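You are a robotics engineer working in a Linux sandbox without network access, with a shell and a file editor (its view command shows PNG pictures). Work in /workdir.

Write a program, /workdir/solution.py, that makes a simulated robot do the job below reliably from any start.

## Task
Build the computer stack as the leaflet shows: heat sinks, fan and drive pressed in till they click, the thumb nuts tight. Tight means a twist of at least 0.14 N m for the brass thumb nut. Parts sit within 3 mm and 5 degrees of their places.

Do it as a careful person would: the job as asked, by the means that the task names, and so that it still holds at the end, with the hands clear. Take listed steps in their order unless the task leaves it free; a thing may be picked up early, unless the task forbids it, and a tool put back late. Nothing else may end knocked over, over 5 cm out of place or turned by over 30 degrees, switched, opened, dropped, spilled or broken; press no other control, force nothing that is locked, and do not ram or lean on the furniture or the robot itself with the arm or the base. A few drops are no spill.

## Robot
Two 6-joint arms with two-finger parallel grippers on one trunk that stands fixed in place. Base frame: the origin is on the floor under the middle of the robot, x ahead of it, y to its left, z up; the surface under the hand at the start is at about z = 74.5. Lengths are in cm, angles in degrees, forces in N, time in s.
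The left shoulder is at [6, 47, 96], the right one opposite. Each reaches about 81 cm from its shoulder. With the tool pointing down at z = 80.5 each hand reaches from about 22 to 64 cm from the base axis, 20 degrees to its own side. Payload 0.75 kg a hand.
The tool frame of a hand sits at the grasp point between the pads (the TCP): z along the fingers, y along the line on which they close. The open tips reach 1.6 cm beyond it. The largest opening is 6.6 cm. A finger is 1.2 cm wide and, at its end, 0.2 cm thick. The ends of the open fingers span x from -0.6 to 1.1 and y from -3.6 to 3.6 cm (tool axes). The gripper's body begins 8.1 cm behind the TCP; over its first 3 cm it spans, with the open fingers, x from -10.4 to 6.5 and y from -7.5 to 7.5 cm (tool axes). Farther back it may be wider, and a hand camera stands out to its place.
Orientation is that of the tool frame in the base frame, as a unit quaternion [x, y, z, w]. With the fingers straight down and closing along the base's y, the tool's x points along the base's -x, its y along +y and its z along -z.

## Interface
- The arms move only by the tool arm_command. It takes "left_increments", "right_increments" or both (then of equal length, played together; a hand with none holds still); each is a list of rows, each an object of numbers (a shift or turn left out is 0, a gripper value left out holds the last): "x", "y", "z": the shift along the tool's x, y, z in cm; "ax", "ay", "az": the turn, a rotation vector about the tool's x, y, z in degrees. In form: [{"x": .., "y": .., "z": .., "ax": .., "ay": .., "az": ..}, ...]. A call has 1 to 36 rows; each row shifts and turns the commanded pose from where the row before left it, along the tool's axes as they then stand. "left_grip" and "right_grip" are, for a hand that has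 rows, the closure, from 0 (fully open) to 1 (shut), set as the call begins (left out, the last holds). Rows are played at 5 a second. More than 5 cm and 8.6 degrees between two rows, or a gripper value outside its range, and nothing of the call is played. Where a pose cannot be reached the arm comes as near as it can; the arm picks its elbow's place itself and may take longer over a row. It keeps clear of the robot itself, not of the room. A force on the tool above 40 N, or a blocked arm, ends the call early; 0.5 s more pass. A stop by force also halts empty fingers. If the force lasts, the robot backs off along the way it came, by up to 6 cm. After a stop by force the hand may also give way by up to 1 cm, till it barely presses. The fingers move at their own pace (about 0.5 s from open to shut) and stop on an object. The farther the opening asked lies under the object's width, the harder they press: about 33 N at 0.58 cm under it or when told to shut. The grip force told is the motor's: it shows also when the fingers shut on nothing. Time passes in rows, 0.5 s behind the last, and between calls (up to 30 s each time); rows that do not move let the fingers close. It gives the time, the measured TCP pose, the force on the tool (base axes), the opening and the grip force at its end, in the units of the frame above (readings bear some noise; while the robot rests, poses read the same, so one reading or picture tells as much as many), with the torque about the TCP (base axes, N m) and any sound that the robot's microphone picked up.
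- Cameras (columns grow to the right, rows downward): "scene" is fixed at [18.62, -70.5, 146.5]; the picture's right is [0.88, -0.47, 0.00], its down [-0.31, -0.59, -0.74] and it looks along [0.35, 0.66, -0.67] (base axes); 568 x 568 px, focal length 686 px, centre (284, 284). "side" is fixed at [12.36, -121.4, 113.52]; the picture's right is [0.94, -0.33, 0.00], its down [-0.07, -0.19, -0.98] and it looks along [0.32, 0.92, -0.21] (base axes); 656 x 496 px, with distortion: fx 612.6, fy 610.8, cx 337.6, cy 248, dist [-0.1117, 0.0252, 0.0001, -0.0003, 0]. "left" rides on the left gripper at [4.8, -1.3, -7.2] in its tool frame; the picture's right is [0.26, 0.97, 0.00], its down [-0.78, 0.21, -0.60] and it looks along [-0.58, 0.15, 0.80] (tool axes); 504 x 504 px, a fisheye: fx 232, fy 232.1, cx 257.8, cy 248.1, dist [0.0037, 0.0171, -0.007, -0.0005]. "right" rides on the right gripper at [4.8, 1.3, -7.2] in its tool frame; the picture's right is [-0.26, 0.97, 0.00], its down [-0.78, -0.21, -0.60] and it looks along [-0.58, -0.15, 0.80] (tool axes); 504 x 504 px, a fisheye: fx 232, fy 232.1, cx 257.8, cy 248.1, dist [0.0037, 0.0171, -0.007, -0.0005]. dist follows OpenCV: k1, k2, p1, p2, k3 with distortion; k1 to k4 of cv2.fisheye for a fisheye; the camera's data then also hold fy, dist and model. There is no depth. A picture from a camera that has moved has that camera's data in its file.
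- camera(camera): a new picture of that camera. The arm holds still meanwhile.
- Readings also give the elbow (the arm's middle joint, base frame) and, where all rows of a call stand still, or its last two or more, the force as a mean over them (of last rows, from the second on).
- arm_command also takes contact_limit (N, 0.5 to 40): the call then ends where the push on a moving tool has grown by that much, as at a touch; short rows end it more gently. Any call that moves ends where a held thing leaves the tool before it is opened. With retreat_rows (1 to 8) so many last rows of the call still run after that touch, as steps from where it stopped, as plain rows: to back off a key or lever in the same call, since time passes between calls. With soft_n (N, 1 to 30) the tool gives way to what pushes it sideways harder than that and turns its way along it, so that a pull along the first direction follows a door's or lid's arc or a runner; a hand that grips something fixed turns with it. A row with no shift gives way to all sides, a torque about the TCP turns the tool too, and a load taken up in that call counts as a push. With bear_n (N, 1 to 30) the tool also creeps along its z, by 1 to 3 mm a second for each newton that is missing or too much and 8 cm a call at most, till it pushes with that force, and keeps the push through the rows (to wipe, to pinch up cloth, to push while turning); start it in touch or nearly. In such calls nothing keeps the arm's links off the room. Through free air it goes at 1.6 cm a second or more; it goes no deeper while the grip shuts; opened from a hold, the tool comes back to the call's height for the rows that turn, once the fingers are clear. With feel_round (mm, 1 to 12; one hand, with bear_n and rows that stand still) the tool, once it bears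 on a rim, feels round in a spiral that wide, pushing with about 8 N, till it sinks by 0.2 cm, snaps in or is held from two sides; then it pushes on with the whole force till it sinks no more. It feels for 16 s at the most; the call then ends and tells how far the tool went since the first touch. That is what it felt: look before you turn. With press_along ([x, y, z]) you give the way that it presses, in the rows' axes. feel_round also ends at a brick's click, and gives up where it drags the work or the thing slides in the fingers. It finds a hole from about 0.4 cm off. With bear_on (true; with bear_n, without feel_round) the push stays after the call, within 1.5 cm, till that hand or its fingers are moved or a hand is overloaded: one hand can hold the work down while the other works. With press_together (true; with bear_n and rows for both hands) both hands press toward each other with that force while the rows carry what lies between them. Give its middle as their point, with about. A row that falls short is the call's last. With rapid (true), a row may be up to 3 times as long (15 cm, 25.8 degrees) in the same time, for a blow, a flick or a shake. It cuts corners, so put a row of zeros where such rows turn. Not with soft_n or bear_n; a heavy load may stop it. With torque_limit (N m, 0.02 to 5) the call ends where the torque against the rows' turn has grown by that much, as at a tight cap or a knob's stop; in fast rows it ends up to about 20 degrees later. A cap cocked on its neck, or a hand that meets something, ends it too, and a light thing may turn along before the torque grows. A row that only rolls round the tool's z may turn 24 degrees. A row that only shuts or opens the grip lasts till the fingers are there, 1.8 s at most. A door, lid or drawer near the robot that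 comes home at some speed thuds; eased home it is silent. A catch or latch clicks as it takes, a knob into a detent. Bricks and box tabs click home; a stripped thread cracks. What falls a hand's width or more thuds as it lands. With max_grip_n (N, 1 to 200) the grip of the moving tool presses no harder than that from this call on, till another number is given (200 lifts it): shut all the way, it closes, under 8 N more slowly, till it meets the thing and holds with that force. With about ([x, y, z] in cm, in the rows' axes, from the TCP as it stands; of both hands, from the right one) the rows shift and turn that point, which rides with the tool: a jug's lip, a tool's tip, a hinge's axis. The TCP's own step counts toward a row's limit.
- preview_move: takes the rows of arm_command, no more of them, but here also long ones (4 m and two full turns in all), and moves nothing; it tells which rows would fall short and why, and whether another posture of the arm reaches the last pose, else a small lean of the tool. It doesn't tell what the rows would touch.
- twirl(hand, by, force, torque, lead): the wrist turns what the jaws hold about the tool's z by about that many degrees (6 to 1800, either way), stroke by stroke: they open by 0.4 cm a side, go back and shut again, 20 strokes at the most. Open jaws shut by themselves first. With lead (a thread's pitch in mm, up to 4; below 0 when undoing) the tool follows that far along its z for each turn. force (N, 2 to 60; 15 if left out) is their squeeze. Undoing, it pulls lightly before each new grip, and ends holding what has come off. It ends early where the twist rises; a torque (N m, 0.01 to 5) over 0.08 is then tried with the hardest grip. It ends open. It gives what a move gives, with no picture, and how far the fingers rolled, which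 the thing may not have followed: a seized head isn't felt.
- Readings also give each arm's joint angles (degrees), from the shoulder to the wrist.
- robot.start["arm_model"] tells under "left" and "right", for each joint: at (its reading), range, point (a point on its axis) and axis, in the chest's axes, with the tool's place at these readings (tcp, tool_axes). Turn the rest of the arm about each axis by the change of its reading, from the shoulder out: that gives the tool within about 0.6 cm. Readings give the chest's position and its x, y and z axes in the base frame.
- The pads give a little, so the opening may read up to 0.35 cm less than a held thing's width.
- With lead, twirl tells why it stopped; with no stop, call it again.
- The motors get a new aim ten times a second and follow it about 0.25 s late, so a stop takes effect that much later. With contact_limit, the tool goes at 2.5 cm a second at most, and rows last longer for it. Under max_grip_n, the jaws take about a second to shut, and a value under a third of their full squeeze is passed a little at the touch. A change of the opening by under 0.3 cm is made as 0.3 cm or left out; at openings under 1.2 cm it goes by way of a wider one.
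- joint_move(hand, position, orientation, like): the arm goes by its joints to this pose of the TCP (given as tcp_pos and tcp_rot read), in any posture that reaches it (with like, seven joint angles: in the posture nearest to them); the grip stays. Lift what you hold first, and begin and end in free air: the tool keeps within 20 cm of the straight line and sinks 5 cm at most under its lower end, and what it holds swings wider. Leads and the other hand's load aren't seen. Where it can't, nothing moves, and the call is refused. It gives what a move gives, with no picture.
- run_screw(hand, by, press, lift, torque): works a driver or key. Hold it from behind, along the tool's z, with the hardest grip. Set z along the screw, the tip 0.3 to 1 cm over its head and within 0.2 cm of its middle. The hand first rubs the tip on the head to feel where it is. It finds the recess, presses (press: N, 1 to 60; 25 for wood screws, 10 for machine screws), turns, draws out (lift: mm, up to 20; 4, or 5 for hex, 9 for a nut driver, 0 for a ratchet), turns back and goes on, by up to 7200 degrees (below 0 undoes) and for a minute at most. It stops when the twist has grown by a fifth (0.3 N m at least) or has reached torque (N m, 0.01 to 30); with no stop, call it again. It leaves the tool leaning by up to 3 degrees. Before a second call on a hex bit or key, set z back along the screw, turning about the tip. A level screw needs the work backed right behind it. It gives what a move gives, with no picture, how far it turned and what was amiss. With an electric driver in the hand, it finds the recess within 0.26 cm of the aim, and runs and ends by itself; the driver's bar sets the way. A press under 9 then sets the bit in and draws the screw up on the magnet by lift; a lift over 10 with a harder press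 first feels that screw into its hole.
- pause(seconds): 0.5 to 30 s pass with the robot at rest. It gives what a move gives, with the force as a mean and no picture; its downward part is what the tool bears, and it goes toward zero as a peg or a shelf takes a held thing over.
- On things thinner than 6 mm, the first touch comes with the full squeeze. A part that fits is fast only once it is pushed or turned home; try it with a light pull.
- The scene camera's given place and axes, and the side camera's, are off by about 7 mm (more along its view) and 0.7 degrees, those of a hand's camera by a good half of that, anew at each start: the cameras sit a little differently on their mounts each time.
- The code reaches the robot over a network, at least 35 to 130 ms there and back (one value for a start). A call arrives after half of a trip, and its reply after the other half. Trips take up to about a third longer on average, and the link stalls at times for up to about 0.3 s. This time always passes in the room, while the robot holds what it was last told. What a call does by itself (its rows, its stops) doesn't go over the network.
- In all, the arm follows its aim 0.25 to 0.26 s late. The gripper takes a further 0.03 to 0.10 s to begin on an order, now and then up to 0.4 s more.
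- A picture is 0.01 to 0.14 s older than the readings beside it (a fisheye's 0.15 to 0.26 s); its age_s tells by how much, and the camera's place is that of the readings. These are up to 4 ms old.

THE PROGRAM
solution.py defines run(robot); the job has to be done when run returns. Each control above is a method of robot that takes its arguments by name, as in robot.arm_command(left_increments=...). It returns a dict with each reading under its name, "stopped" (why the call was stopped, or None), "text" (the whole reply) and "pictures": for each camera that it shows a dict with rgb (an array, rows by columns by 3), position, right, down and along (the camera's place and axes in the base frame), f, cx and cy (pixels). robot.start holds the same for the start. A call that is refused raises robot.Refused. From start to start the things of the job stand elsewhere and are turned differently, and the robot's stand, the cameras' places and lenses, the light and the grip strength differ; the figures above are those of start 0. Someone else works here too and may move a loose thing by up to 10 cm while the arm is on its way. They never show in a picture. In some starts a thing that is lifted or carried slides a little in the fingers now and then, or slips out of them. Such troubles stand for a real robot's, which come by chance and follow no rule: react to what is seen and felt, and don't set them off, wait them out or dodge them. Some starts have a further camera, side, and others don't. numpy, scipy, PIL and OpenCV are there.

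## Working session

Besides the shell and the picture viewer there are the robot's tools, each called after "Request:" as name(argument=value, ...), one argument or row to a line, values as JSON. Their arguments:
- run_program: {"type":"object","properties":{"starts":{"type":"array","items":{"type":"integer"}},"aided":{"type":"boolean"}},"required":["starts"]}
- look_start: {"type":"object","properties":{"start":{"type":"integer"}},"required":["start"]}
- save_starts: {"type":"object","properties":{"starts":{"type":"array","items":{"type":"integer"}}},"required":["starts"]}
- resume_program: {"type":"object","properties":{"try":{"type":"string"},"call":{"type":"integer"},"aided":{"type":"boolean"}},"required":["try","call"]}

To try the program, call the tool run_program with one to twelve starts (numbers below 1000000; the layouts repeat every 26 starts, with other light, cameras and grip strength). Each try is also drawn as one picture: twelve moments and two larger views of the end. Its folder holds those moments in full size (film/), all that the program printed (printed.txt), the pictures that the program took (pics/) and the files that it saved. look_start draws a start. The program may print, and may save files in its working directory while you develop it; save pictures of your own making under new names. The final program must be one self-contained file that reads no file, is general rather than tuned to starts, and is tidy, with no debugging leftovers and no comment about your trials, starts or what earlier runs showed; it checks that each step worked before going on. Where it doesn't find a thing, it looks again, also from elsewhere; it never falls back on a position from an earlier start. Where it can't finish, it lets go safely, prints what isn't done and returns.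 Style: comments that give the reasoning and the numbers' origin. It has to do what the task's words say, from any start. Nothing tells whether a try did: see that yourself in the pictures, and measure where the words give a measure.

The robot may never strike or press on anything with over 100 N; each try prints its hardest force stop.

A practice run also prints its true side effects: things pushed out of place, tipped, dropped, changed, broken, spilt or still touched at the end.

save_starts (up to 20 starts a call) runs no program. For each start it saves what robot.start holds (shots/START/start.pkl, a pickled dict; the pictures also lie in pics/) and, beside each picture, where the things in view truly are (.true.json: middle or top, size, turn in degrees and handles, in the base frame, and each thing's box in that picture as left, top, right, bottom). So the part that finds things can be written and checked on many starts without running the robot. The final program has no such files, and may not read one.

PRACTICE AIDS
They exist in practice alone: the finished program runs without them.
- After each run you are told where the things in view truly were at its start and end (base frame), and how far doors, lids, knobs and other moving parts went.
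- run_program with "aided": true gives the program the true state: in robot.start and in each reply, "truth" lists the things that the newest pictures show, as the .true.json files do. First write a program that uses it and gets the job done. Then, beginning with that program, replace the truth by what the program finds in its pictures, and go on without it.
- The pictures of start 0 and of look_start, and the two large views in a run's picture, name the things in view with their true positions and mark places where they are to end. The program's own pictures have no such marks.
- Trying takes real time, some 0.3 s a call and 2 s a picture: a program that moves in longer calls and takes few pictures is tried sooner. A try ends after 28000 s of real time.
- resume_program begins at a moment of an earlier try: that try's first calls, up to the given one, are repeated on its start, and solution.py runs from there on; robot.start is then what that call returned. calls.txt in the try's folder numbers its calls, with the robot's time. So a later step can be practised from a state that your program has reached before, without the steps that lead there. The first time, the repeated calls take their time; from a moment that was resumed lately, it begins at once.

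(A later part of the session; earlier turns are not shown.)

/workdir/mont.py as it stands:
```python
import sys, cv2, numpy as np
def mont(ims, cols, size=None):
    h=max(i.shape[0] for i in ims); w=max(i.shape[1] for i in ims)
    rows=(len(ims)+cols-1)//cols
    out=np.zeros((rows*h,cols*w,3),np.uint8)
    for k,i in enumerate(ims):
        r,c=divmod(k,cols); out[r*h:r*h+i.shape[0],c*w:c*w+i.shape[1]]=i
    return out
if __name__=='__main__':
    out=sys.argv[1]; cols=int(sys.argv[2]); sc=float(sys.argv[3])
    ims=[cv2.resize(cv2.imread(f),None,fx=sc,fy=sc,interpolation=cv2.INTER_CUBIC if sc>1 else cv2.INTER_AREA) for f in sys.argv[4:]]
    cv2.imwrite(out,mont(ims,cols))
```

View /workdir/v/a.png

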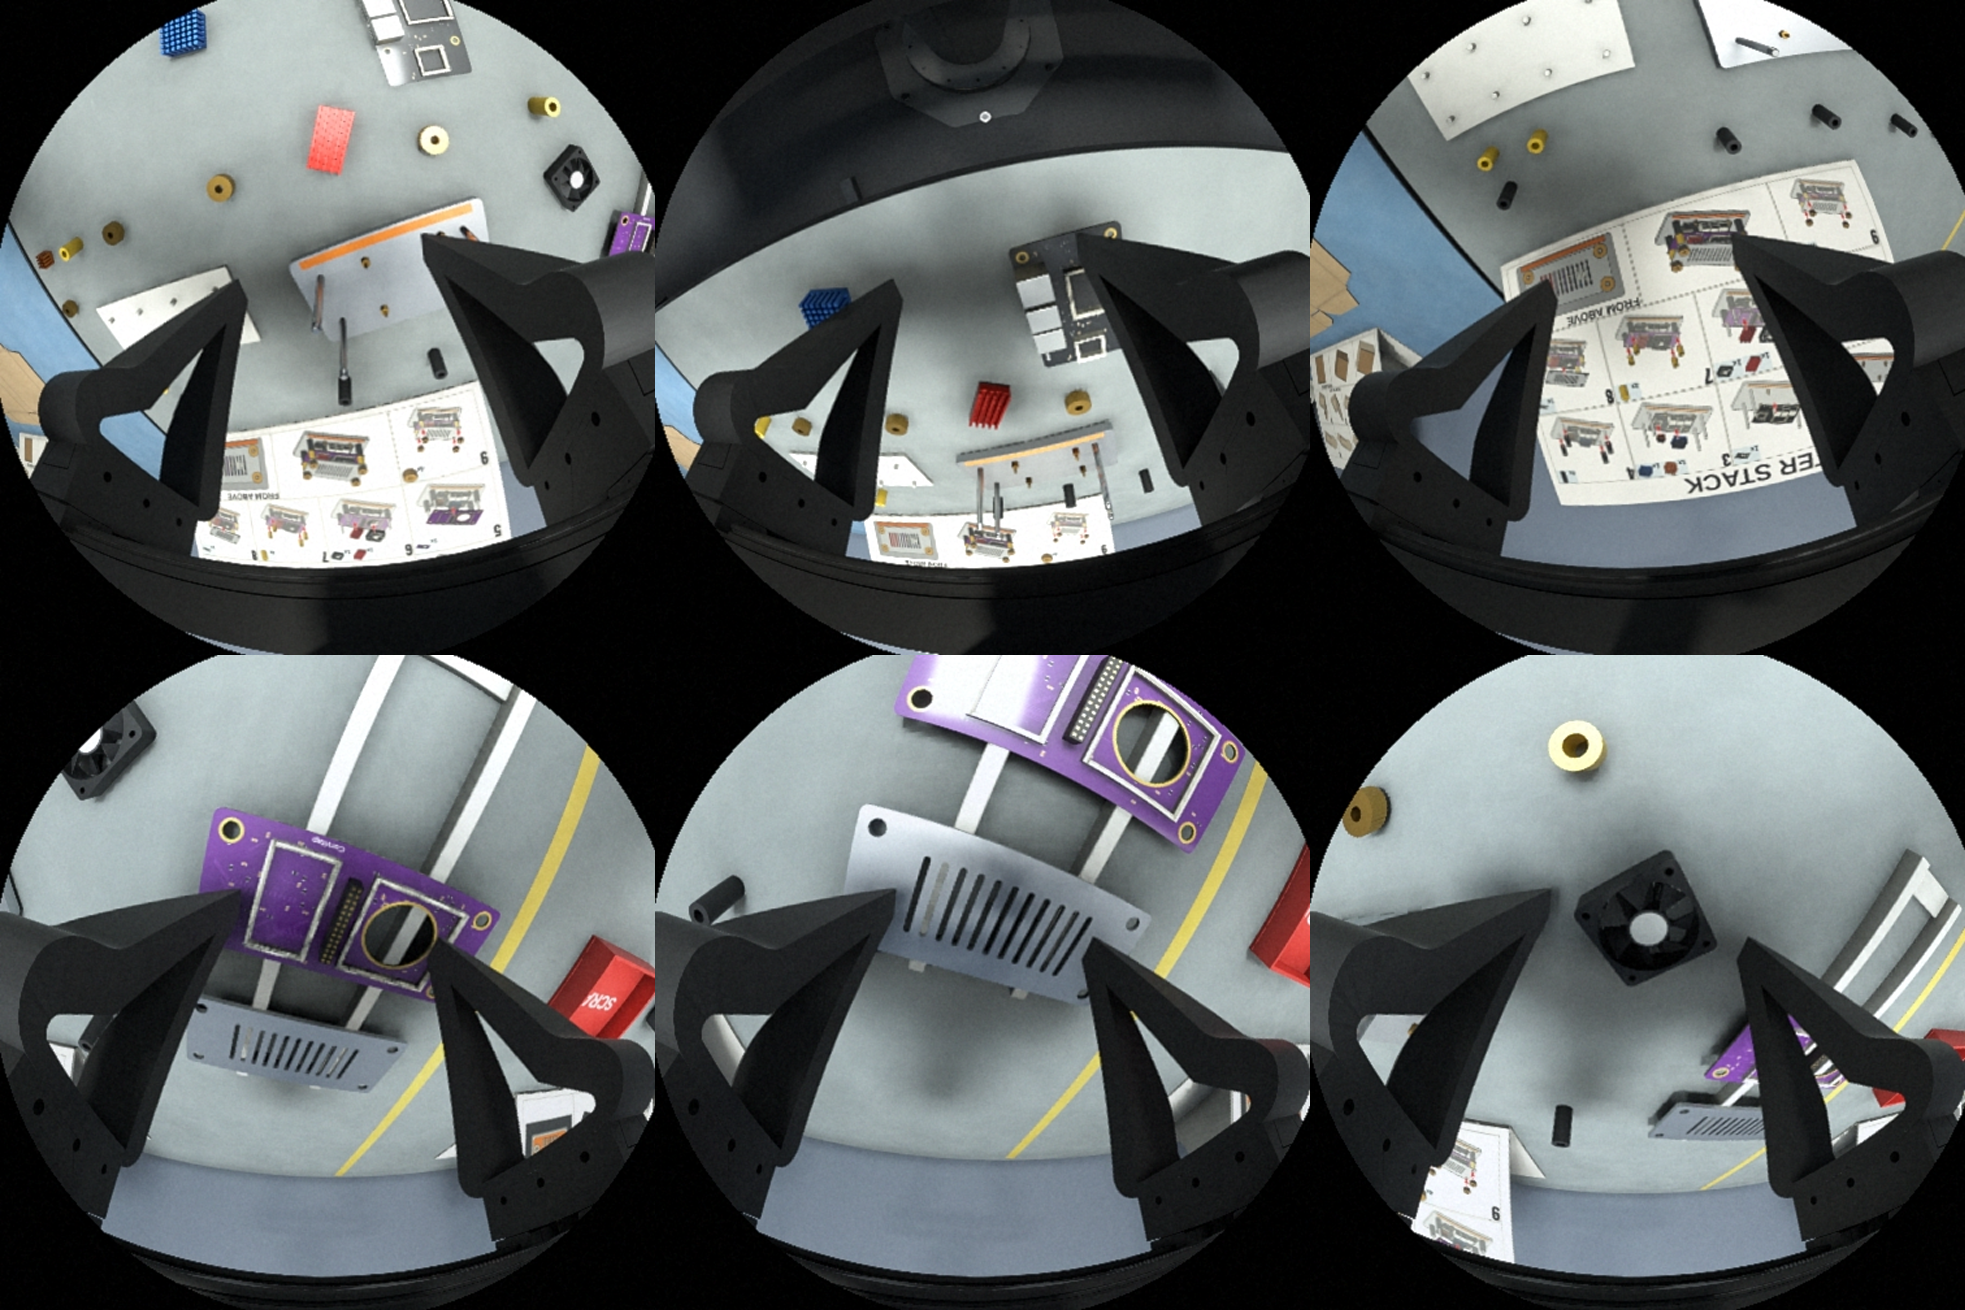

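```bash
cd /workdir; mkdir -p dev; cat > dev/xlib.py <<'E'
# exploration helpers (not part of the final program)
import numpy as np, time, pickle, os, sys, cv2
from scipy.spatial.transform import Rotation as Rot
np.set_printoptions(precision=2,suppress=True,linewidth=200)
DOWN=np.diag([-1.,1,-1])
def rv(v): return Rot.from_rotvec(v).as_matrix()
def Rz(d): return rv([0,0,np.radians(d)])
def Ry(d): return rv([0,np.radians(d),0])
def Rx(d): return rv([np.radians(d),0,0])
def logR(R): return Rot.from_matrix(R).as_rotvec()
class Kin:
    def __init__(s,m,chest=(0,0,96.)):
        k=[0,1,3,4,5,6]
        s.q0=np.radians(np.array(m['at'])[k]); s.pt=np.array(m['point'])[k]+chest; s.ax=np.array(m['axis'])[k]
        s.ax/=np.linalg.norm(s.ax,axis=1)[:,None]
        s.p0=np.array(m['tcp'])+chest; s.R0=Rot.from_matrix(np.array(m['tool_axes']).T).as_matrix()
        s.S=s.pt[1]
    def fk(s,q):
        R=np.eye(3);t=np.zeros(3);J=[]
        for i in range(6):
            J.append((R@s.ax[i],R@s.pt[i]+t))
            Ri=rv(s.ax[i]*(q[i]-s.q0[i])); t=R@(s.pt[i]-Ri@s.pt[i])+t; R=R@Ri
        p=R@s.p0+t
        return p,R@s.R0,np.array([np.r_[np.cross(a,p-o),a] for a,o in J]).T
    def ik(s,p,R,q=None):
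        q=s.q0.copy() if q is None else q.copy()
        for i in range(40):
            pp,RR,J=s.fk(q); e=np.r_[p-pp,logR(R@RR.T)]
            W=np.array([1,1,1,20,20,20.])
            d=np.linalg.solve((J.T*W**2)@J+1e-2*np.eye(6),(J.T*W**2)@e); q+=d*min(1,0.3/max(1e-9,abs(d).max()))
            if abs(d).max()<1e-6: break
        return q
class X:
    def __init__(s,robot):
        s.r=robot; st=robot.start; s.last=st; s.log=[('start',{},st,None)]
        s.cmd={h:s.pose(h) for h in('left','right')}
        s.verbose=True
    def pose(s,h): return np.array(s.last[h+'_tcp_pos']),Rot.from_quat(s.last[h+'_tcp_rot']).as_matrix()
    def call(s,name,**kw):
        r=getattr(s.r,name)(**kw)
        if 'left_tcp_pos' in r: s.last=r
        s.log.append((name,kw,r,dict(s.cmd))); return r
    def rows(s,h,p,R,step=3,astep=7):
        p0,R0=s.cmd[h]; p=np.array(p,float); v=logR(R0.T@R)
        n=int(max(1,np.ceil(np.linalg.norm(p-p0)/step),np.ceil(np.degrees(np.linalg.norm(v))/astep)))
        rows=[];Rc=R0
        for i in range(n):
            d=Rc.T@(p-p0)/n; a=np.degrees(v/n)
            rows.append(dict(x=d[0],y=d[1],z=d[2],ax=a[0],ay=a[1],az=a[2])); Rc=Rc@rv(v/n)
        s.cmd[h]=(p,R)
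        return rows
    def go(s,h,p,R=None,step=3,astep=7,hold=0,grip=None,**kw):
        R=s.cmd[h][1] if R is None else R
        rows=s.rows(h,p,R,step,astep)+[dict(x=0)]*hold
        if grip is not None: kw[h+'_grip']=grip
        while rows:
            r=s.call('arm_command',**{h+'_increments':rows[:36]},**kw); rows=rows[36:]
        pm,Rm=s.pose(h)
        if s.verbose or r['stopped']: print(f"go {h} t={r['time']} cmd",np.array(p),'err',pm-p,'rot',np.degrees(logR(Rm@R.T)),'F',r[h+'_force'],'w',r[h+'_grip_width'],r[h+'_grasp_force'],r['stopped'] or '',s.extra(r))
        return r
    def extra(s,r):
        return [l for l in r['text'].split('\n') if not l.startswith(('left_','right_','time:','chest','left joints allow','right joints allow'))] or ''
    def pic(s,c): return s.call('camera',camera=c)['pictures'][c]
    def save(s,name='log.pkl'): pickle.dump(s.log,open(name,'wb'))
    def truth(s,name,r=None): return [t for t in (r or s.r.start)['truth'] if t['name']==name]
# camera geometry
def cam_R(c): return np.array([c['right'],c['down'],c['along']]).T
def proj(c,Pc):
    Pc=np.asarray(Pc,float); x,y,z=Pc[...,0],Pc[...,1],Pc[...,2]
    if c.get('model')=='fisheye':
        r=np.hypot(x,y)+1e-12; th=np.arctan2(r,z); k=c['dist']; t2=th*th
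        s=th*(1+t2*(k[0]+t2*(k[1]+t2*(k[2]+t2*k[3]))))/r
        return np.stack([c['f']*x*s+c['cx'],c['fy']*y*s+c['cy']],-1)
    x=x/z;y=y/z
    if 'dist' in c:
        k=c['dist'];r2=x*x+y*y;s=1+r2*(k[0]+r2*(k[1]+r2*k[4])); x,y=x*s+2*k[2]*x*y+k[3]*(r2+2*x*x),y*s+k[2]*(r2+2*y*y)+2*k[3]*x*y
    return np.stack([c['f']*x+c['cx'],c.get('fy',c['f'])*y+c['cy']],-1)
def unproj(c,uv):
    uv=np.asarray(uv,float); x=(uv[...,0]-c['cx'])/c['f']; y=(uv[...,1]-c['cy'])/c.get('fy',c['f'])
    if c.get('model')=='fisheye':
        td=np.hypot(x,y)+1e-12; th=td.copy(); k=c['dist']
        for i in range(8):
            t2=th*th; th=td/(1+t2*(k[0]+t2*(k[1]+t2*(k[2]+t2*k[3]))))
        s=np.sin(th)/td; return np.stack([x*s,y*s,np.cos(th)],-1)
    d=np.stack([x,y,np.ones_like(x)],-1); return d/np.linalg.norm(d,axis=-1,keepdims=True)
def wproj(c,P,pos=None,R=None):
    return proj(c,(np.asarray(P,float)-(c['position'] if pos is None else pos))@(cam_R(c) if R is None else R))
E
python3 - <<'E'
import json,glob,pickle,collections
import numpy as np
sz=collections.defaultdict(set); zz=set()
for s in range(26):
    al={}
    for f in glob.glob(f'shots/{s}/pics/*.true.json'):
        for t in json.load(open(f))['things']:
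            al[(t['name'],tuple(t['centre']))]=t; sz[t['name']].add(tuple(t['size']))
    out=[]
    for k,t in sorted(al.items()):
        c=np.array(t['centre']); dl=np.hypot(c[0]-6,c[1]-47); dr=np.hypot(c[0]-6,c[1]+47)
        if min(dl,dr)>62 or t['name']=='stack frame': out.append(f"{t['name'][:7]} {dl:.0f}/{dr:.0f}")
    P=np.array([t['centre'] for t in al.values()])
    print(s,P.min(0),P.max(0),'; '.join(out))
print(dict(sz))
E
cat > solution.py <<'E'
import sys; sys.path.insert(0,'/workdir/dev')
from xlib import *
def run(robot):
    x=X(robot); x.verbose=False
    h='left'
    r=robot.preview_move(left_increments=[dict(x=1)]); print(r)
    r=robot.preview_move(left_increments=[dict(x=-60)]); print(r)
    x.go('right',[25,-30,100],DOWN)
    r=x.call('joint_move',hand='left',position=[40,20,92],orientation=[0,1,0,0]); print(r['text']); x.cmd[h]=(np.array([40,20,92.]),DOWN)
    K=Kin(robot.start['arm_model'][h])
    for base in ([40,20,88.],[45,12,88.]):
      x.go(h,base,DOWN)
      q0=K.ik(np.array(base),DOWN)
      for j in range(6):
        for d in [2,2.2,2.4,2.2,2,1.8,1.6,1.4,1.2,1.0,0.8,0.6,0.4,-2,0]:
            q=q0.copy(); q[j]+=np.radians(d); p,R,_=K.fk(q); x.go(h,p,R)
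    rng=np.random.default_rng(0)
    for i in range(60):
        x.go(h,np.array([42,17,89])+rng.normal(size=3)*rng.choice([.2,.6,2]),Rz(rng.normal()*5)@DOWN,step=rng.choice([.3,1,3]))
    x.save()
E
```

```text
0 [ 29.5 -34.   75.1] [62.5 26.5 78.2] long sp 71/73; long sp 65/81; long sp 79/69; stack f 66/64
1 [ 31.1 -24.5  75.1] [65.9 43.7 78.2] long sp 80/73; short s 66/85; small h 80/62; stack f 66/70
2 [ 30.4 -14.7  75.1] [64.8 51.3 78.2] finned  66/81; long sp 65/67; short s 68/68; short s 65/88; stack f 53/81
3 [27.3 -8.7 75.1] [56.9 52.  78.2] long sp 67/71; short s 69/68; stack f 59/80
4 [ 29.  -24.3  75.1] [61.7 38.3 78.2] long sp 64/80; long sp 85/63; stack f 58/73
5 [ 30.7 -18.6  75.1] [61.7 41.7 78.2] long sp 65/65; long sp 68/66; short s 72/69; short s 73/73; stack f 61/80
6 [ 29.  -25.9  75.1] [66.5 40.9 78.2] long sp 73/68; long sp 68/83; short s 62/62; short s 95/64; stack f 57/76
7 [ 28.6 -18.3  75.1] [66.3 38.3 78.2] short s 69/70; short s 66/76; stack f 56/68
8 [ 28.8 -24.4  75.1] [57.  24.3 78.2] long sp 74/64; stack f 63/70
9 [ 28.8 -19.7  75.1] [70.8 36.  78.2] long sp 93/70; short s 77/67; small f 71/71; stack f 57/72
10 [26.5 -8.5 75.1] [59.1 52.5 78.2] long sp 76/65; short s 68/74; small h 73/69; stack f 45/86
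11 [ 25.  -25.3  75.1] [63.4 29.  78.2] long sp 70/67; long sp 73/69; long sp 80/69; short s 65/74; stack f 52/68
12 [ 27.1 -16.7  75.1] [61.9 37.5 78.2] large h 65/82; long sp 66/75; stack f 56/66
13 [ 29.2 -24.7  75.1] [66.5 30.5 78.2] large h 79/68; long sp 68/73; short s 84/70; small f 71/80; small h 73/67; stack f 59/70
14 [ 25.6 -29.   75.1] [61.7 31.2 78.2] long sp 64/64; long sp 67/67; small f 63/71; stack f 50/63
15 [ 28.4 -15.2  75.1] [61.7 45.4 78.2] long sp 63/66; short s 67/76; stack f 49/86
16 [ 28.9 -28.2  75.1] [63.2 33.4 78.2] short s 82/64; stack f 65/75
17 [ 27.4 -21.4  75.1] [66.3 23.8 78.2] long sp 76/68; long sp 91/66; short s 67/73; stack f 56/69
18 [ 29.9 -32.6  75.1] [60.1 18.6 78.2] stack f 68/69
19 [ 28.9 -13.8  75.1] [56.9 44.4 78.2] short s 73/63; stack f 46/73
20 [ 29.1 -29.4  75.1] [67.4 26.  78.2] long sp 63/79; long sp 93/63; short s 98/64; small h 76/71; stack f 63/67
21 [ 30.3 -23.8  75.1] [63.  41.8 78.2] finned  64/82; long sp 83/63; long sp 67/79; short s 87/64; stack f 53/73
22 [ 28.6 -25.8  75.1] [63.9 43.2 78.2] finned  71/71; short s 84/66; short s 73/76; stack f 56/78
23 [ 28.1 -18.8  75.1] [57.1 43.2 78.2] long sp 66/67; long sp 64/76; short s 75/64; stack f 44/74
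24 [ 31.1 -23.7  75.1] [61.8 41.1 78.2] long sp 66/79; short s 79/64; short s 69/74; small f 63/85; stack f 57/72
25 [ 31.9 -28.7  75.1] [63.3 40.3 78.2] long sp 84/64; short s 81/68; stack f 63/72
{'stack frame': {(15.0, 8.4, 7.4)}, 'main board': {(8.8, 5.8, 1.7)}, 'add-on board': {(12.8, 5.9, 1.0)}, 'vented top panel': {(12.8, 5.9, 0.3)}, 'long spacer': {(1.4, 1.4, 3.0)}, 'short spacer': {(1.4, 1.4, 2.2)}, 'large heat sink': {(2.6, 2.6, 1.6)}, 'small heat sink': {(1.4, 1.4, 1.4)}, 'small fan': {(4.0, 4.0, 1.2)}, 'finned drive': {(2.2, 4.2, 1.2)}}
```

Request:
run_program(
  starts=[9],
)

```text
start 9: the program ran to its end; ended at 224 s after 246 calls; force stops 0; side effects: none; picture: runs/004_start9/film.png
truly, at the start (base frame, cm): stack frame middle [49.5, 10.0, 78.2], turned -90.0 degrees; main board middle [36.4, 23.4, 75.4], turned -13.0 degrees; add-on board middle [41.3, 36.0, 76.2], turned -92.0 degrees; vented top panel middle [50.5, 35.8, 75.8], turned -92.0 degrees; long spacer middle [29.5, -17.9, 76.0], turned -94.0 degrees; short spacer middle [51.5, -12.6, 76.2], turned -172.0 degrees; long spacer middle [58.3, 20.9, 76.0], turned -126.0 degrees; short spacer middle [38.6, -12.7, 75.6], turned -124.0 degrees; long spacer middle [70.8, -19.7, 76.0], turned 101.0 degrees; short spacer middle [59.9, -7.3, 75.6], turned 168.0 degrees; long spacer middle [28.8, -14.1, 76.0], turned 175.0 degrees; short spacer middle [55.7, -15.0, 75.6], turned -126.0 degrees; large heat sink middle [41.8, 7.8, 75.3], turned 1.0 degrees; small heat sink middle [41.5, -17.6, 75.2], turned -79.0 degrees; small fan middle [58.8, 0.2, 75.1], turned -161.0 degrees; finned drive middle [36.7, 6.4, 75.1], turned -19.0 degrees
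truly, at the end (base frame, cm): stack frame middle [49.5, 10.0, 78.2], turned -90.0 degrees; main board middle [36.4, 23.4, 75.4], turned -13.0 degrees; add-on board middle [41.3, 36.0, 76.2], turned -92.0 degrees; vented top panel middle [50.5, 35.8, 75.8], turned -92.0 degrees; long spacer middle [29.5, -17.9, 76.0], turned -94.0 degrees; short spacer middle [51.5, -12.6, 76.2], turned -172.0 degrees; long spacer middle [58.3, 20.9, 76.0], turned -126.0 degrees; short spacer middle [38.6, -12.7, 75.6], turned -124.0 degrees; long spacer middle [70.8, -19.7, 76.0], turned 101.0 degrees; short spacer middle [59.9, -7.3, 75.6], turned 168.0 degrees; long spacer middle [28.8, -14.1, 76.0], turned 175.0 degrees; short spacer middle [55.7, -15.0, 75.6], turned -126.0 degrees; large heat sink middle [41.8, 7.8, 75.3], turned 1.0 degrees; small heat sink middle [41.5, -17.6, 75.2], turned -79.0 degrees; small fan middle [58.8, 0.2, 75.1], turned -161.0 degrees; finned drive middle [36.7, 6.4, 75.1], turned -19.0 degrees
{'stopped': None, 'text': 'every row is in reach', 'every row is in reach': '', 'pictures': {}}
{'stopped': None, 'text': 'left hand would fall short: row 1 (row 1: the arm is stretched; short by 46.4 cm and 0.0 degrees; no clear posture reaches the last pose from here)', 'left hand would fall short': 'row 1 (row 1: the arm is stretched; short by 46.4 cm and 0.0 degrees; no clear posture reaches the last pose from here)', 'pictures': {}}
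time: 3.0
left_tcp_pos: [39.83, 20.09, 90.69]
left_tcp_rot: [-0.002, 1.0, 0.011, -0.014]
left_force: [10.2, -8.1, -1.4]
left_wrist_torque: [0.09, 0.2, 0.01]
left_grip_width: 6.6
left_grasp_force: 0.1
left_joint angles: [38.4, 20.7, 0.0, 91.5, 0.1, 69.9, 38.7]
left_elbow: [18.71, 36.9, 121.99]
right_tcp_pos: [25.18, -30.06, 99.96]
right_tcp_rot: [0.0, 1.0, -0.001, 0.0]
right_force: [4.3, 4.0, 2.4]
right_wrist_torque: [-0.2, 0.11, 0.01]
right_grip_width: 6.6
right_grasp_force: 0.0
right_joint angles: [41.5, -18.1, 0.0, 120.4, -0.1, 77.8, 41.5]
right_elbow: [3.3, -49.39, 126.39]
chest position: [0.0, -0.0, 95.98]
chest axes: [[1.0, 0.0, 0.0], [0.0, 1.0, 0.0], [0.0, 0.0, 1.0]]
```

```bash
cd /workdir; cat > dev/an1.py <<'E'
import sys; sys.path.insert(0,'/workdir/dev')
from xlib import *
L=pickle.load(open('runs/004_start9/log.pkl','rb')); h='left'
K=Kin(L[0][2]['arm_model'][h])
rows=[]
for name,kw,r,cmd in L[3:]:
    qc=K.ik(*cmd[h]); p=np.array(r[h+'_tcp_pos']); R=Rot.from_quat(r[h+'_tcp_rot']).as_matrix()
    qr=np.radians(np.array(r[h+'_joint angles'])[[0,1,3,4,5,6]])
    qm=K.ik(p,R,qr); J=K.fk(qm)[2]
    tau=J.T@np.r_[np.array(r[h+'_force'])/100,r[h+'_wrist_torque']]
    rows.append(np.r_[np.degrees(qc),np.degrees(qm-qc),tau,np.degrees(qm-qr)])
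rows=np.array(rows); np.save('v/rows.npy',rows)
print(rows[:,18:].std(0),rows[:,18:].mean(0))
for j in range(6):
    s=rows[1+15*j:16+15*j]
    print('j',j,'cmd',s[:,j]-rows[0,j]); print('    err',s[:,6+j]); print('    tau',s[:,12+j])
    s=rows[92+15*j:107+15*j]; print('    err',s[:,6+j])
E
python3 dev/an1.py; python3 -c "import matplotlib" ; which gcc g++ cc
```

```text
[0.04 0.05 0.07 0.05 0.07 0.06] [ 0.01 -0.01  0.02 -0.01 -0.01 -0.  ]
j 0 cmd [ 2.   2.2  2.4  2.2  2.   1.8  1.6  1.4  1.2  1.   0.8  0.6  0.4 -2.   0. ]
    err [ 0.14  0.01  0.06  0.27  0.47  0.36  0.42  0.42  0.37  0.3   0.32  0.3   0.39  0.01 -0.  ]
    tau [ 0.21  0.15 -0.13 -0.01  0.54 -0.35  0.15  0.55 -0.34  0.6   0.38 -0.14  0.57 -0.3  -0.28]
    err [ 0.12 -0.07 -0.1   0.12  0.29  0.21  0.24  0.2   0.22  0.32  0.29  0.34  0.34  0.    0.11]
j 1 cmd [ 2.   2.2  2.4  2.2  2.   1.8  1.6  1.4  1.2  1.   0.8  0.6  0.4 -2.  -0. ]
    err [0.17 0.01 0.02 0.34 0.51 0.64 0.96 1.13 1.32 1.48 1.71 1.67 1.87 2.   0.17]
    tau [-0.65 -1.45 -0.76 -0.14  0.34  0.65  0.74  0.33  0.88  0.75  0.72  1.13  1.39  1.47 -0.8 ]
    err [-0.08 -0.15 -0.03  0.39  0.6   0.82  1.03  1.22  1.46  1.54  1.8   1.87  1.84  1.81  0.2 ]
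j 2 cmd [ 2.   2.2  2.4  2.2  2.   1.8  1.6  1.4  1.2  1.   0.8  0.6  0.4 -2.   0. ]
    err [0.42 0.38 0.36 0.59 0.71 0.98 1.1  1.13 0.94 0.81 1.02 1.22 1.05 1.15 0.14]
    tau [-2.28 -0.53 -1.54  0.87  2.4   2.47  1.74  3.22  3.32  3.22  1.45  2.9   3.38  2.95 -1.73]
    err [0.15 0.78 0.88 1.12 1.33 1.09 0.92 1.11 1.15 0.9  1.24 1.4  1.28 1.19 0.41]
j 3 cmd [ 2.   2.2  2.4  2.2  2.   1.8  1.6  1.4  1.2  1.   0.8  0.6  0.4 -2.  -0. ]
    err [-0.41 -0.61 -0.26 -0.1   0.1   0.3   0.03  0.23  0.07  0.19  0.39  0.1   0.3   0.32 -0.41]
    tau [-0.04 -0.1  -0.1  -0.18 -0.    0.08  0.26  0.16 -0.02 -0.   -0.04  0.17  0.27  0.08 -0.12]
    err [-0.54 -0.57 -0.44 -0.23 -0.04 -0.08  0.12 -0.03  0.17 -0.14  0.06 -0.07  0.13  0.08 -0.49]
j 4 cmd [ 2.   2.2  2.4  2.2  2.   1.8  1.6  1.4  1.2  1.   0.8  0.6  0.4 -2.  -0. ]
    err [-0.18 -0.23 -0.46 -0.27 -0.09  0.23  0.32 -0.22 -0.02  0.09 -0.05  0.16 -0.29  0.39 -0.1 ]
    tau [ 0.05 -0.53 -0.54 -0.55  0.37  0.83  0.7   0.06  0.33 -0.25 -0.18  0.74 -0.64  1.23  0.29]
    err [-0.49 -0.47 -0.46 -0.27 -0.06 -0.44 -0.27 -0.05 -0.39 -0.19  0.03 -0.09  0.02  0.15 -0.19]
j 5 cmd [ 2.   2.2  2.4  2.2  2.   1.8  1.6  1.4  1.2  1.   0.8  0.6  0.4 -2.   0. ]
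    err [-0.54 -0.57 -0.31  0.01  0.21  0.09  0.29  0.38  0.04  0.24 -0.19  0.01  0.21 -0.    0.52]
    tau [-0.09 -0.07  0.01  0.05  0.04 -0.02  0.   -0.03 -0.03 -0.01 -0.07  0.   -0.05  0.    0.04]
    err [-0.07 -0.28 -0.31 -0.1   0.21  0.41  0.16  0.36  0.5   0.72  0.92  0.07  0.28  0.25  0.23]Traceback (most recent call last):
  File "<string>", line 1, in <module>
    import matplotlib
ModuleNotFoundError: No module named 'matplotlib'
which: no gcc in (/usr/local/sbin:/usr/local/bin:/usr/sbin:/usr/bin:/sbin:/bin)
which: no g++ in (/usr/local/sbin:/usr/local/bin:/usr/sbin:/usr/bin:/sbin:/bin)
which: no cc in (/usr/local/sbin:/usr/local/bin:/usr/sbin:/usr/bin:/sbin:/bin)
```

```bash
cd /workdir
cat > solution.py <<'E'
import sys; sys.path.insert(0,'/workdir/dev')
from xlib import *
def run(robot):
    x=X(robot); x.verbose=False
    h='left'
    x.go('right',[25,-30,100],DOWN)
    def jm(p,R):
        r=x.call('joint_move',hand=h,position=list(map(float,p)),orientation=list(Rot.from_matrix(R).as_quat())); x.cmd[h]=(np.array(p,float),R)
    jm([40,25,95],DOWN); x.pic(h)
    def view(c,z,yaw,back=3.0,tilt=0):
        R=Rz(yaw)@Ry(-tilt)@DOWN
        p=np.array([c[0],c[1],z])+Rz(yaw)@[back,0,0]
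        x.go(h,[p[0],p[1],max(z,x.cmd[h][0][2])],R,hold=1)
        x.go(h,p,R,hold=1); x.pic(h)
        pm,Rm=x.pose(h); print(len(x.log),c,z,yaw,pm-p)
    F=x.truth('stack frame')[0]['centre']
    for yaw in(-100,-60,-20,20,60,100,140): view(F,86,yaw,back=3)
    for yaw in(100,10,-80): view(F,92,yaw,back=3)
    x.go(h,[45,27,90],DOWN)
    M=x.truth('main board')[0]['centre']
    for yaw,b in((-90,4),(-45,4),(0,4),(45,6),(90,4),(90,0),(0,-1)): view(M,80.5,yaw,back=b)
    x.go(h,[45,38,86],DOWN)
    A=x.truth('add-on board')[0]['centre']
    for yaw,b in((-80,4),(-30,4),(10,4),(10,7),(60,4),(100,4),(10,0)): view(A,80.5,yaw,back=b)
    A=x.truth('vented top panel')[0]['centre']
    for yaw,b in((10,1),(-70,4),(100,4)): view(A,80.5,yaw,back=b)
    x.go(h,[50,38,92],DOWN)
    for p,yaw,t in(([62,28,95],-10,25),([62,20,95],-20,25),([65,26,89],-10,35)):
        x.go(h,p,Rz(yaw)@Ry(-t)@DOWN,hold=1); x.pic(h); print(x.pose(h)[0])
    x.save()
E
```

```text
(no output)
```

Request:
run_program(
  starts=[15],
  aided=true,
)

```text
start 15: the program ran to its end; ended at 119 s after 93 calls; force stops 0; side effects: none; picture: runs/005_start15/film.png
truly, at the start (base frame, cm): stack frame middle [50.9, 26.3, 78.2], turned 103.0 degrees; main board middle [39.4, 29.8, 75.4], turned 94.0 degrees; add-on board middle [52.6, 43.8, 76.2], turned -80.0 degrees; vented top panel middle [61.7, 45.4, 75.8], turned -80.0 degrees; long spacer middle [38.5, -9.7, 76.0], turned 46.0 degrees; short spacer middle [59.8, 7.1, 75.6], turned -91.0 degrees; long spacer middle [42.5, -8.7, 76.0], turned -86.0 degrees; short spacer middle [44.9, 10.8, 75.6], turned 26.0 degrees; long spacer middle [28.4, -13.0, 76.0], turned 34.0 degrees; short spacer middle [41.4, -15.2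, 75.6], turned 108.0 degrees; long spacer middle [50.0, 2.0, 76.6], turned 58.0 degrees; short spacer middle [28.9, -1.6, 75.6], turned -173.0 degrees; large heat sink middle [53.5, 11.4, 75.3], turned -40.0 degrees; small heat sink middle [42.4, 3.5, 75.2], turned 40.0 degrees; small fan middle [36.9, 6.6, 75.1], turned 135.0 degrees; finned drive middle [30.1, 26.6, 75.1], turned -74.0 degrees
truly, at the end (base frame, cm): stack frame middle [49.2, 27.1, 78.2], turned 87.0 degrees; main board middle [39.4, 29.8, 75.4], turned 94.0 degrees; add-on board middle [52.6, 43.8, 76.2], turned -80.0 degrees; vented top panel middle [61.7, 45.4, 75.8], turned -80.0 degrees; long spacer middle [38.5, -9.7, 76.0], turned 46.0 degrees; short spacer middle [59.8, 7.1, 75.6], turned -91.0 degrees; long spacer middle [42.5, -8.7, 76.0], turned -86.0 degrees; short spacer middle [44.9, 10.8, 75.6], turned 26.0 degrees; long spacer middle [28.4, -13.0, 76.0], turned 34.0 degrees; short spacer middle [41.4, -15.2, 75.6], turned 108.0 degrees; long spacer middle [50.0, 2.0, 76.6], turned 58.0 degrees; short spacer middle [28.9, -1.6, 75.6], turned -173.0 degrees; large heat sink middle [53.5, 11.4, 75.3], turned -40.0 degrees; small heat sink middle [42.4, 3.5, 75.2], turned 40.0 degrees; small fan middle [36.9, 6.6, 75.1], turned 135.0 degrees; finned drive middle [30.1, 26.6, 75.1], turned -74.0 degrees
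7 [50.9, 26.3, 78.2] 86 -100 [ 0.12 -0.1  -0.2 ]
10 [50.9, 26.3, 78.2] 86 -60 [-0.34  0.06 -0.65]
13 [50.9, 26.3, 78.2] 86 -20 [-0.44  0.03 -0.78]
16 [50.9, 26.3, 78.2] 86 20 [-0.45  0.11 -1.89]
19 [50.9, 26.3, 78.2] 86 60 [-0.53  0.08 -1.8 ]
22 [50.9, 26.3, 78.2] 86 100 [-0.42  0.32 -1.67]
25 [50.9, 26.3, 78.2] 86 140 [-0.38  0.31 -1.51]
28 [50.9, 26.3, 78.2] 92 100 [-0.47  0.1  -1.91]
31 [50.9, 26.3, 78.2] 92 10 [-0.16  0.17 -0.77]
34 [50.9, 26.3, 78.2] 92 -80 [-0.26  0.21 -1.84]
38 [39.4, 29.8, 75.4] 80.5 -90 [-0.1   0.07 -0.27]
41 [39.4, 29.8, 75.4] 80.5 -45 [-0.51  0.05 -0.57]
44 [39.4, 29.8, 75.4] 80.5 0 [-0.3  -0.05 -0.59]
47 [39.4, 29.8, 75.4] 80.5 45 [-0.72 -0.78 -0.98]
50 [39.4, 29.8, 75.4] 80.5 90 [-0.44  0.16 -0.97]
53 [39.4, 29.8, 75.4] 80.5 90 [-0.43  0.28 -0.46]
56 [39.4, 29.8, 75.4] 80.5 0 [-0.38  0.11 -0.88]
60 [52.6, 43.8, 76.2] 80.5 -80 [-0.16 -0.04 -0.37]
63 [52.6, 43.8, 76.2] 80.5 -30 [-0.63 -0.07 -0.72]
66 [52.6, 43.8, 76.2] 80.5 10 [-0.56 -0.12 -0.7 ]
69 [52.6, 43.8, 76.2] 80.5 10 [-0.61 -0.08 -0.73]
72 [52.6, 43.8, 76.2] 80.5 60 [-0.77 -0.12 -1.68]
75 [52.6, 43.8, 76.2] 80.5 100 [-0.74 -0.15 -1.54]
78 [52.6, 43.8, 76.2] 80.5 10 [-0.63  0.12 -0.78]
81 [61.7, 45.4, 75.8] 80.5 10 [-0.63 -0.12 -0.71]
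84 [61.7, 45.4, 75.8] 80.5 -70 [-0.48  0.18 -0.88]
87 [61.7, 45.4, 75.8] 80.5 100 [-0.83 -0.1  -2.11]
[61.54 28.3  93.97]
[61.7  20.1  94.08]
[64.63 26.14 87.09]
```

```bash
cd /workdir; p=runs/005_start15/pics; ls $p/*left.png | tr '\n' ' '; f=($(ls $p/*left.png)); python3 mont.py v/a.png 3 1.3 ${f[2]} ${f[4]} ${f[6]} ${f[12]} ${f[14]} ${f[16]}
cat > dev/rect.py <<'E'
import sys,json; sys.path.insert(0,'/workdir/dev')
from xlib import *
def load(f):
    c=json.load(open(f[:-4]+'.json')); c={k:(np.array(v) if isinstance(v,list) else v) for k,v in c.items()}; c['rgb']=cv2.imread(f)[...,::-1]; return c
def plane(c,o,ex,ey,w,h,s,pos=None,R=None):
    u,v=np.meshgrid((np.arange(int(w*s))+.5)/s-w/2,(np.arange(int(h*s))+.5)/s-h/2)
    P=np.asarray(o,float)+u[...,None]*np.asarray(ex)+v[...,None]*np.asarray(ey)
    uv=wproj(c,P,pos,R).astype(np.float32)
    return cv2.remap(np.ascontiguousarray(c['rgb']),uv[...,0],uv[...,1],cv2.INTER_CUBIC)
E
python3 - <<'E'
import sys,glob; sys.path.insert(0,'/workdir/dev')
from rect import *
fs=sorted(glob.glob('runs/005_start15/pics/*left.png'))
ims=[]
for f in fs[-3:]:
    c=load(f); ims.append(cv2.resize(c['rgb'][::-1,::-1,::-1][60:420,90:420],None,fx=2,fy=2,interpolation=cv2.INTER_CUBIC))
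cv2.imwrite('v/b.png',np.hstack(ims))
E
```

```text
runs/005_start15/pics/000_left.png runs/005_start15/pics/003_left.png runs/005_start15/pics/007_left.png runs/005_start15/pics/010_left.png runs/005_start15/pics/014_left.png runs/005_start15/pics/017_left.png runs/005_start15/pics/021_left.png runs/005_start15/pics/024_left.png runs/005_start15/pics/028_left.png runs/005_start15/pics/031_left.png runs/005_start15/pics/035_left.png runs/005_start15/pics/039_left.png runs/005_start15/pics/044_left.png runs/005_start15/pics/048_left.png runs/005_start15/pics/051_left.png runs/005_start15/pics/055_left.png runs/005_start15/pics/058_left.png runs/005_start15/pics/062_left.png runs/005_start15/pics/066_left.png runs/005_start15/pics/071_left.png runs/005_start15/pics/074_left.png runs/005_start15/pics/078_left.png runs/005_start15/pics/081_left.png runs/005_start15/pics/085_left.png runs/005_start15/pics/088_left.png runs/005_start15/pics/092_left.png runs/005_start15/pics/095_left.png runs/005_start15/pics/099_left.png runs/005_start15/pics/103_left.png runs/005_start15/pics/107_left.png runs/005_start15/pics/109_left.png runs/005_start15/pics/111_left.png 
```

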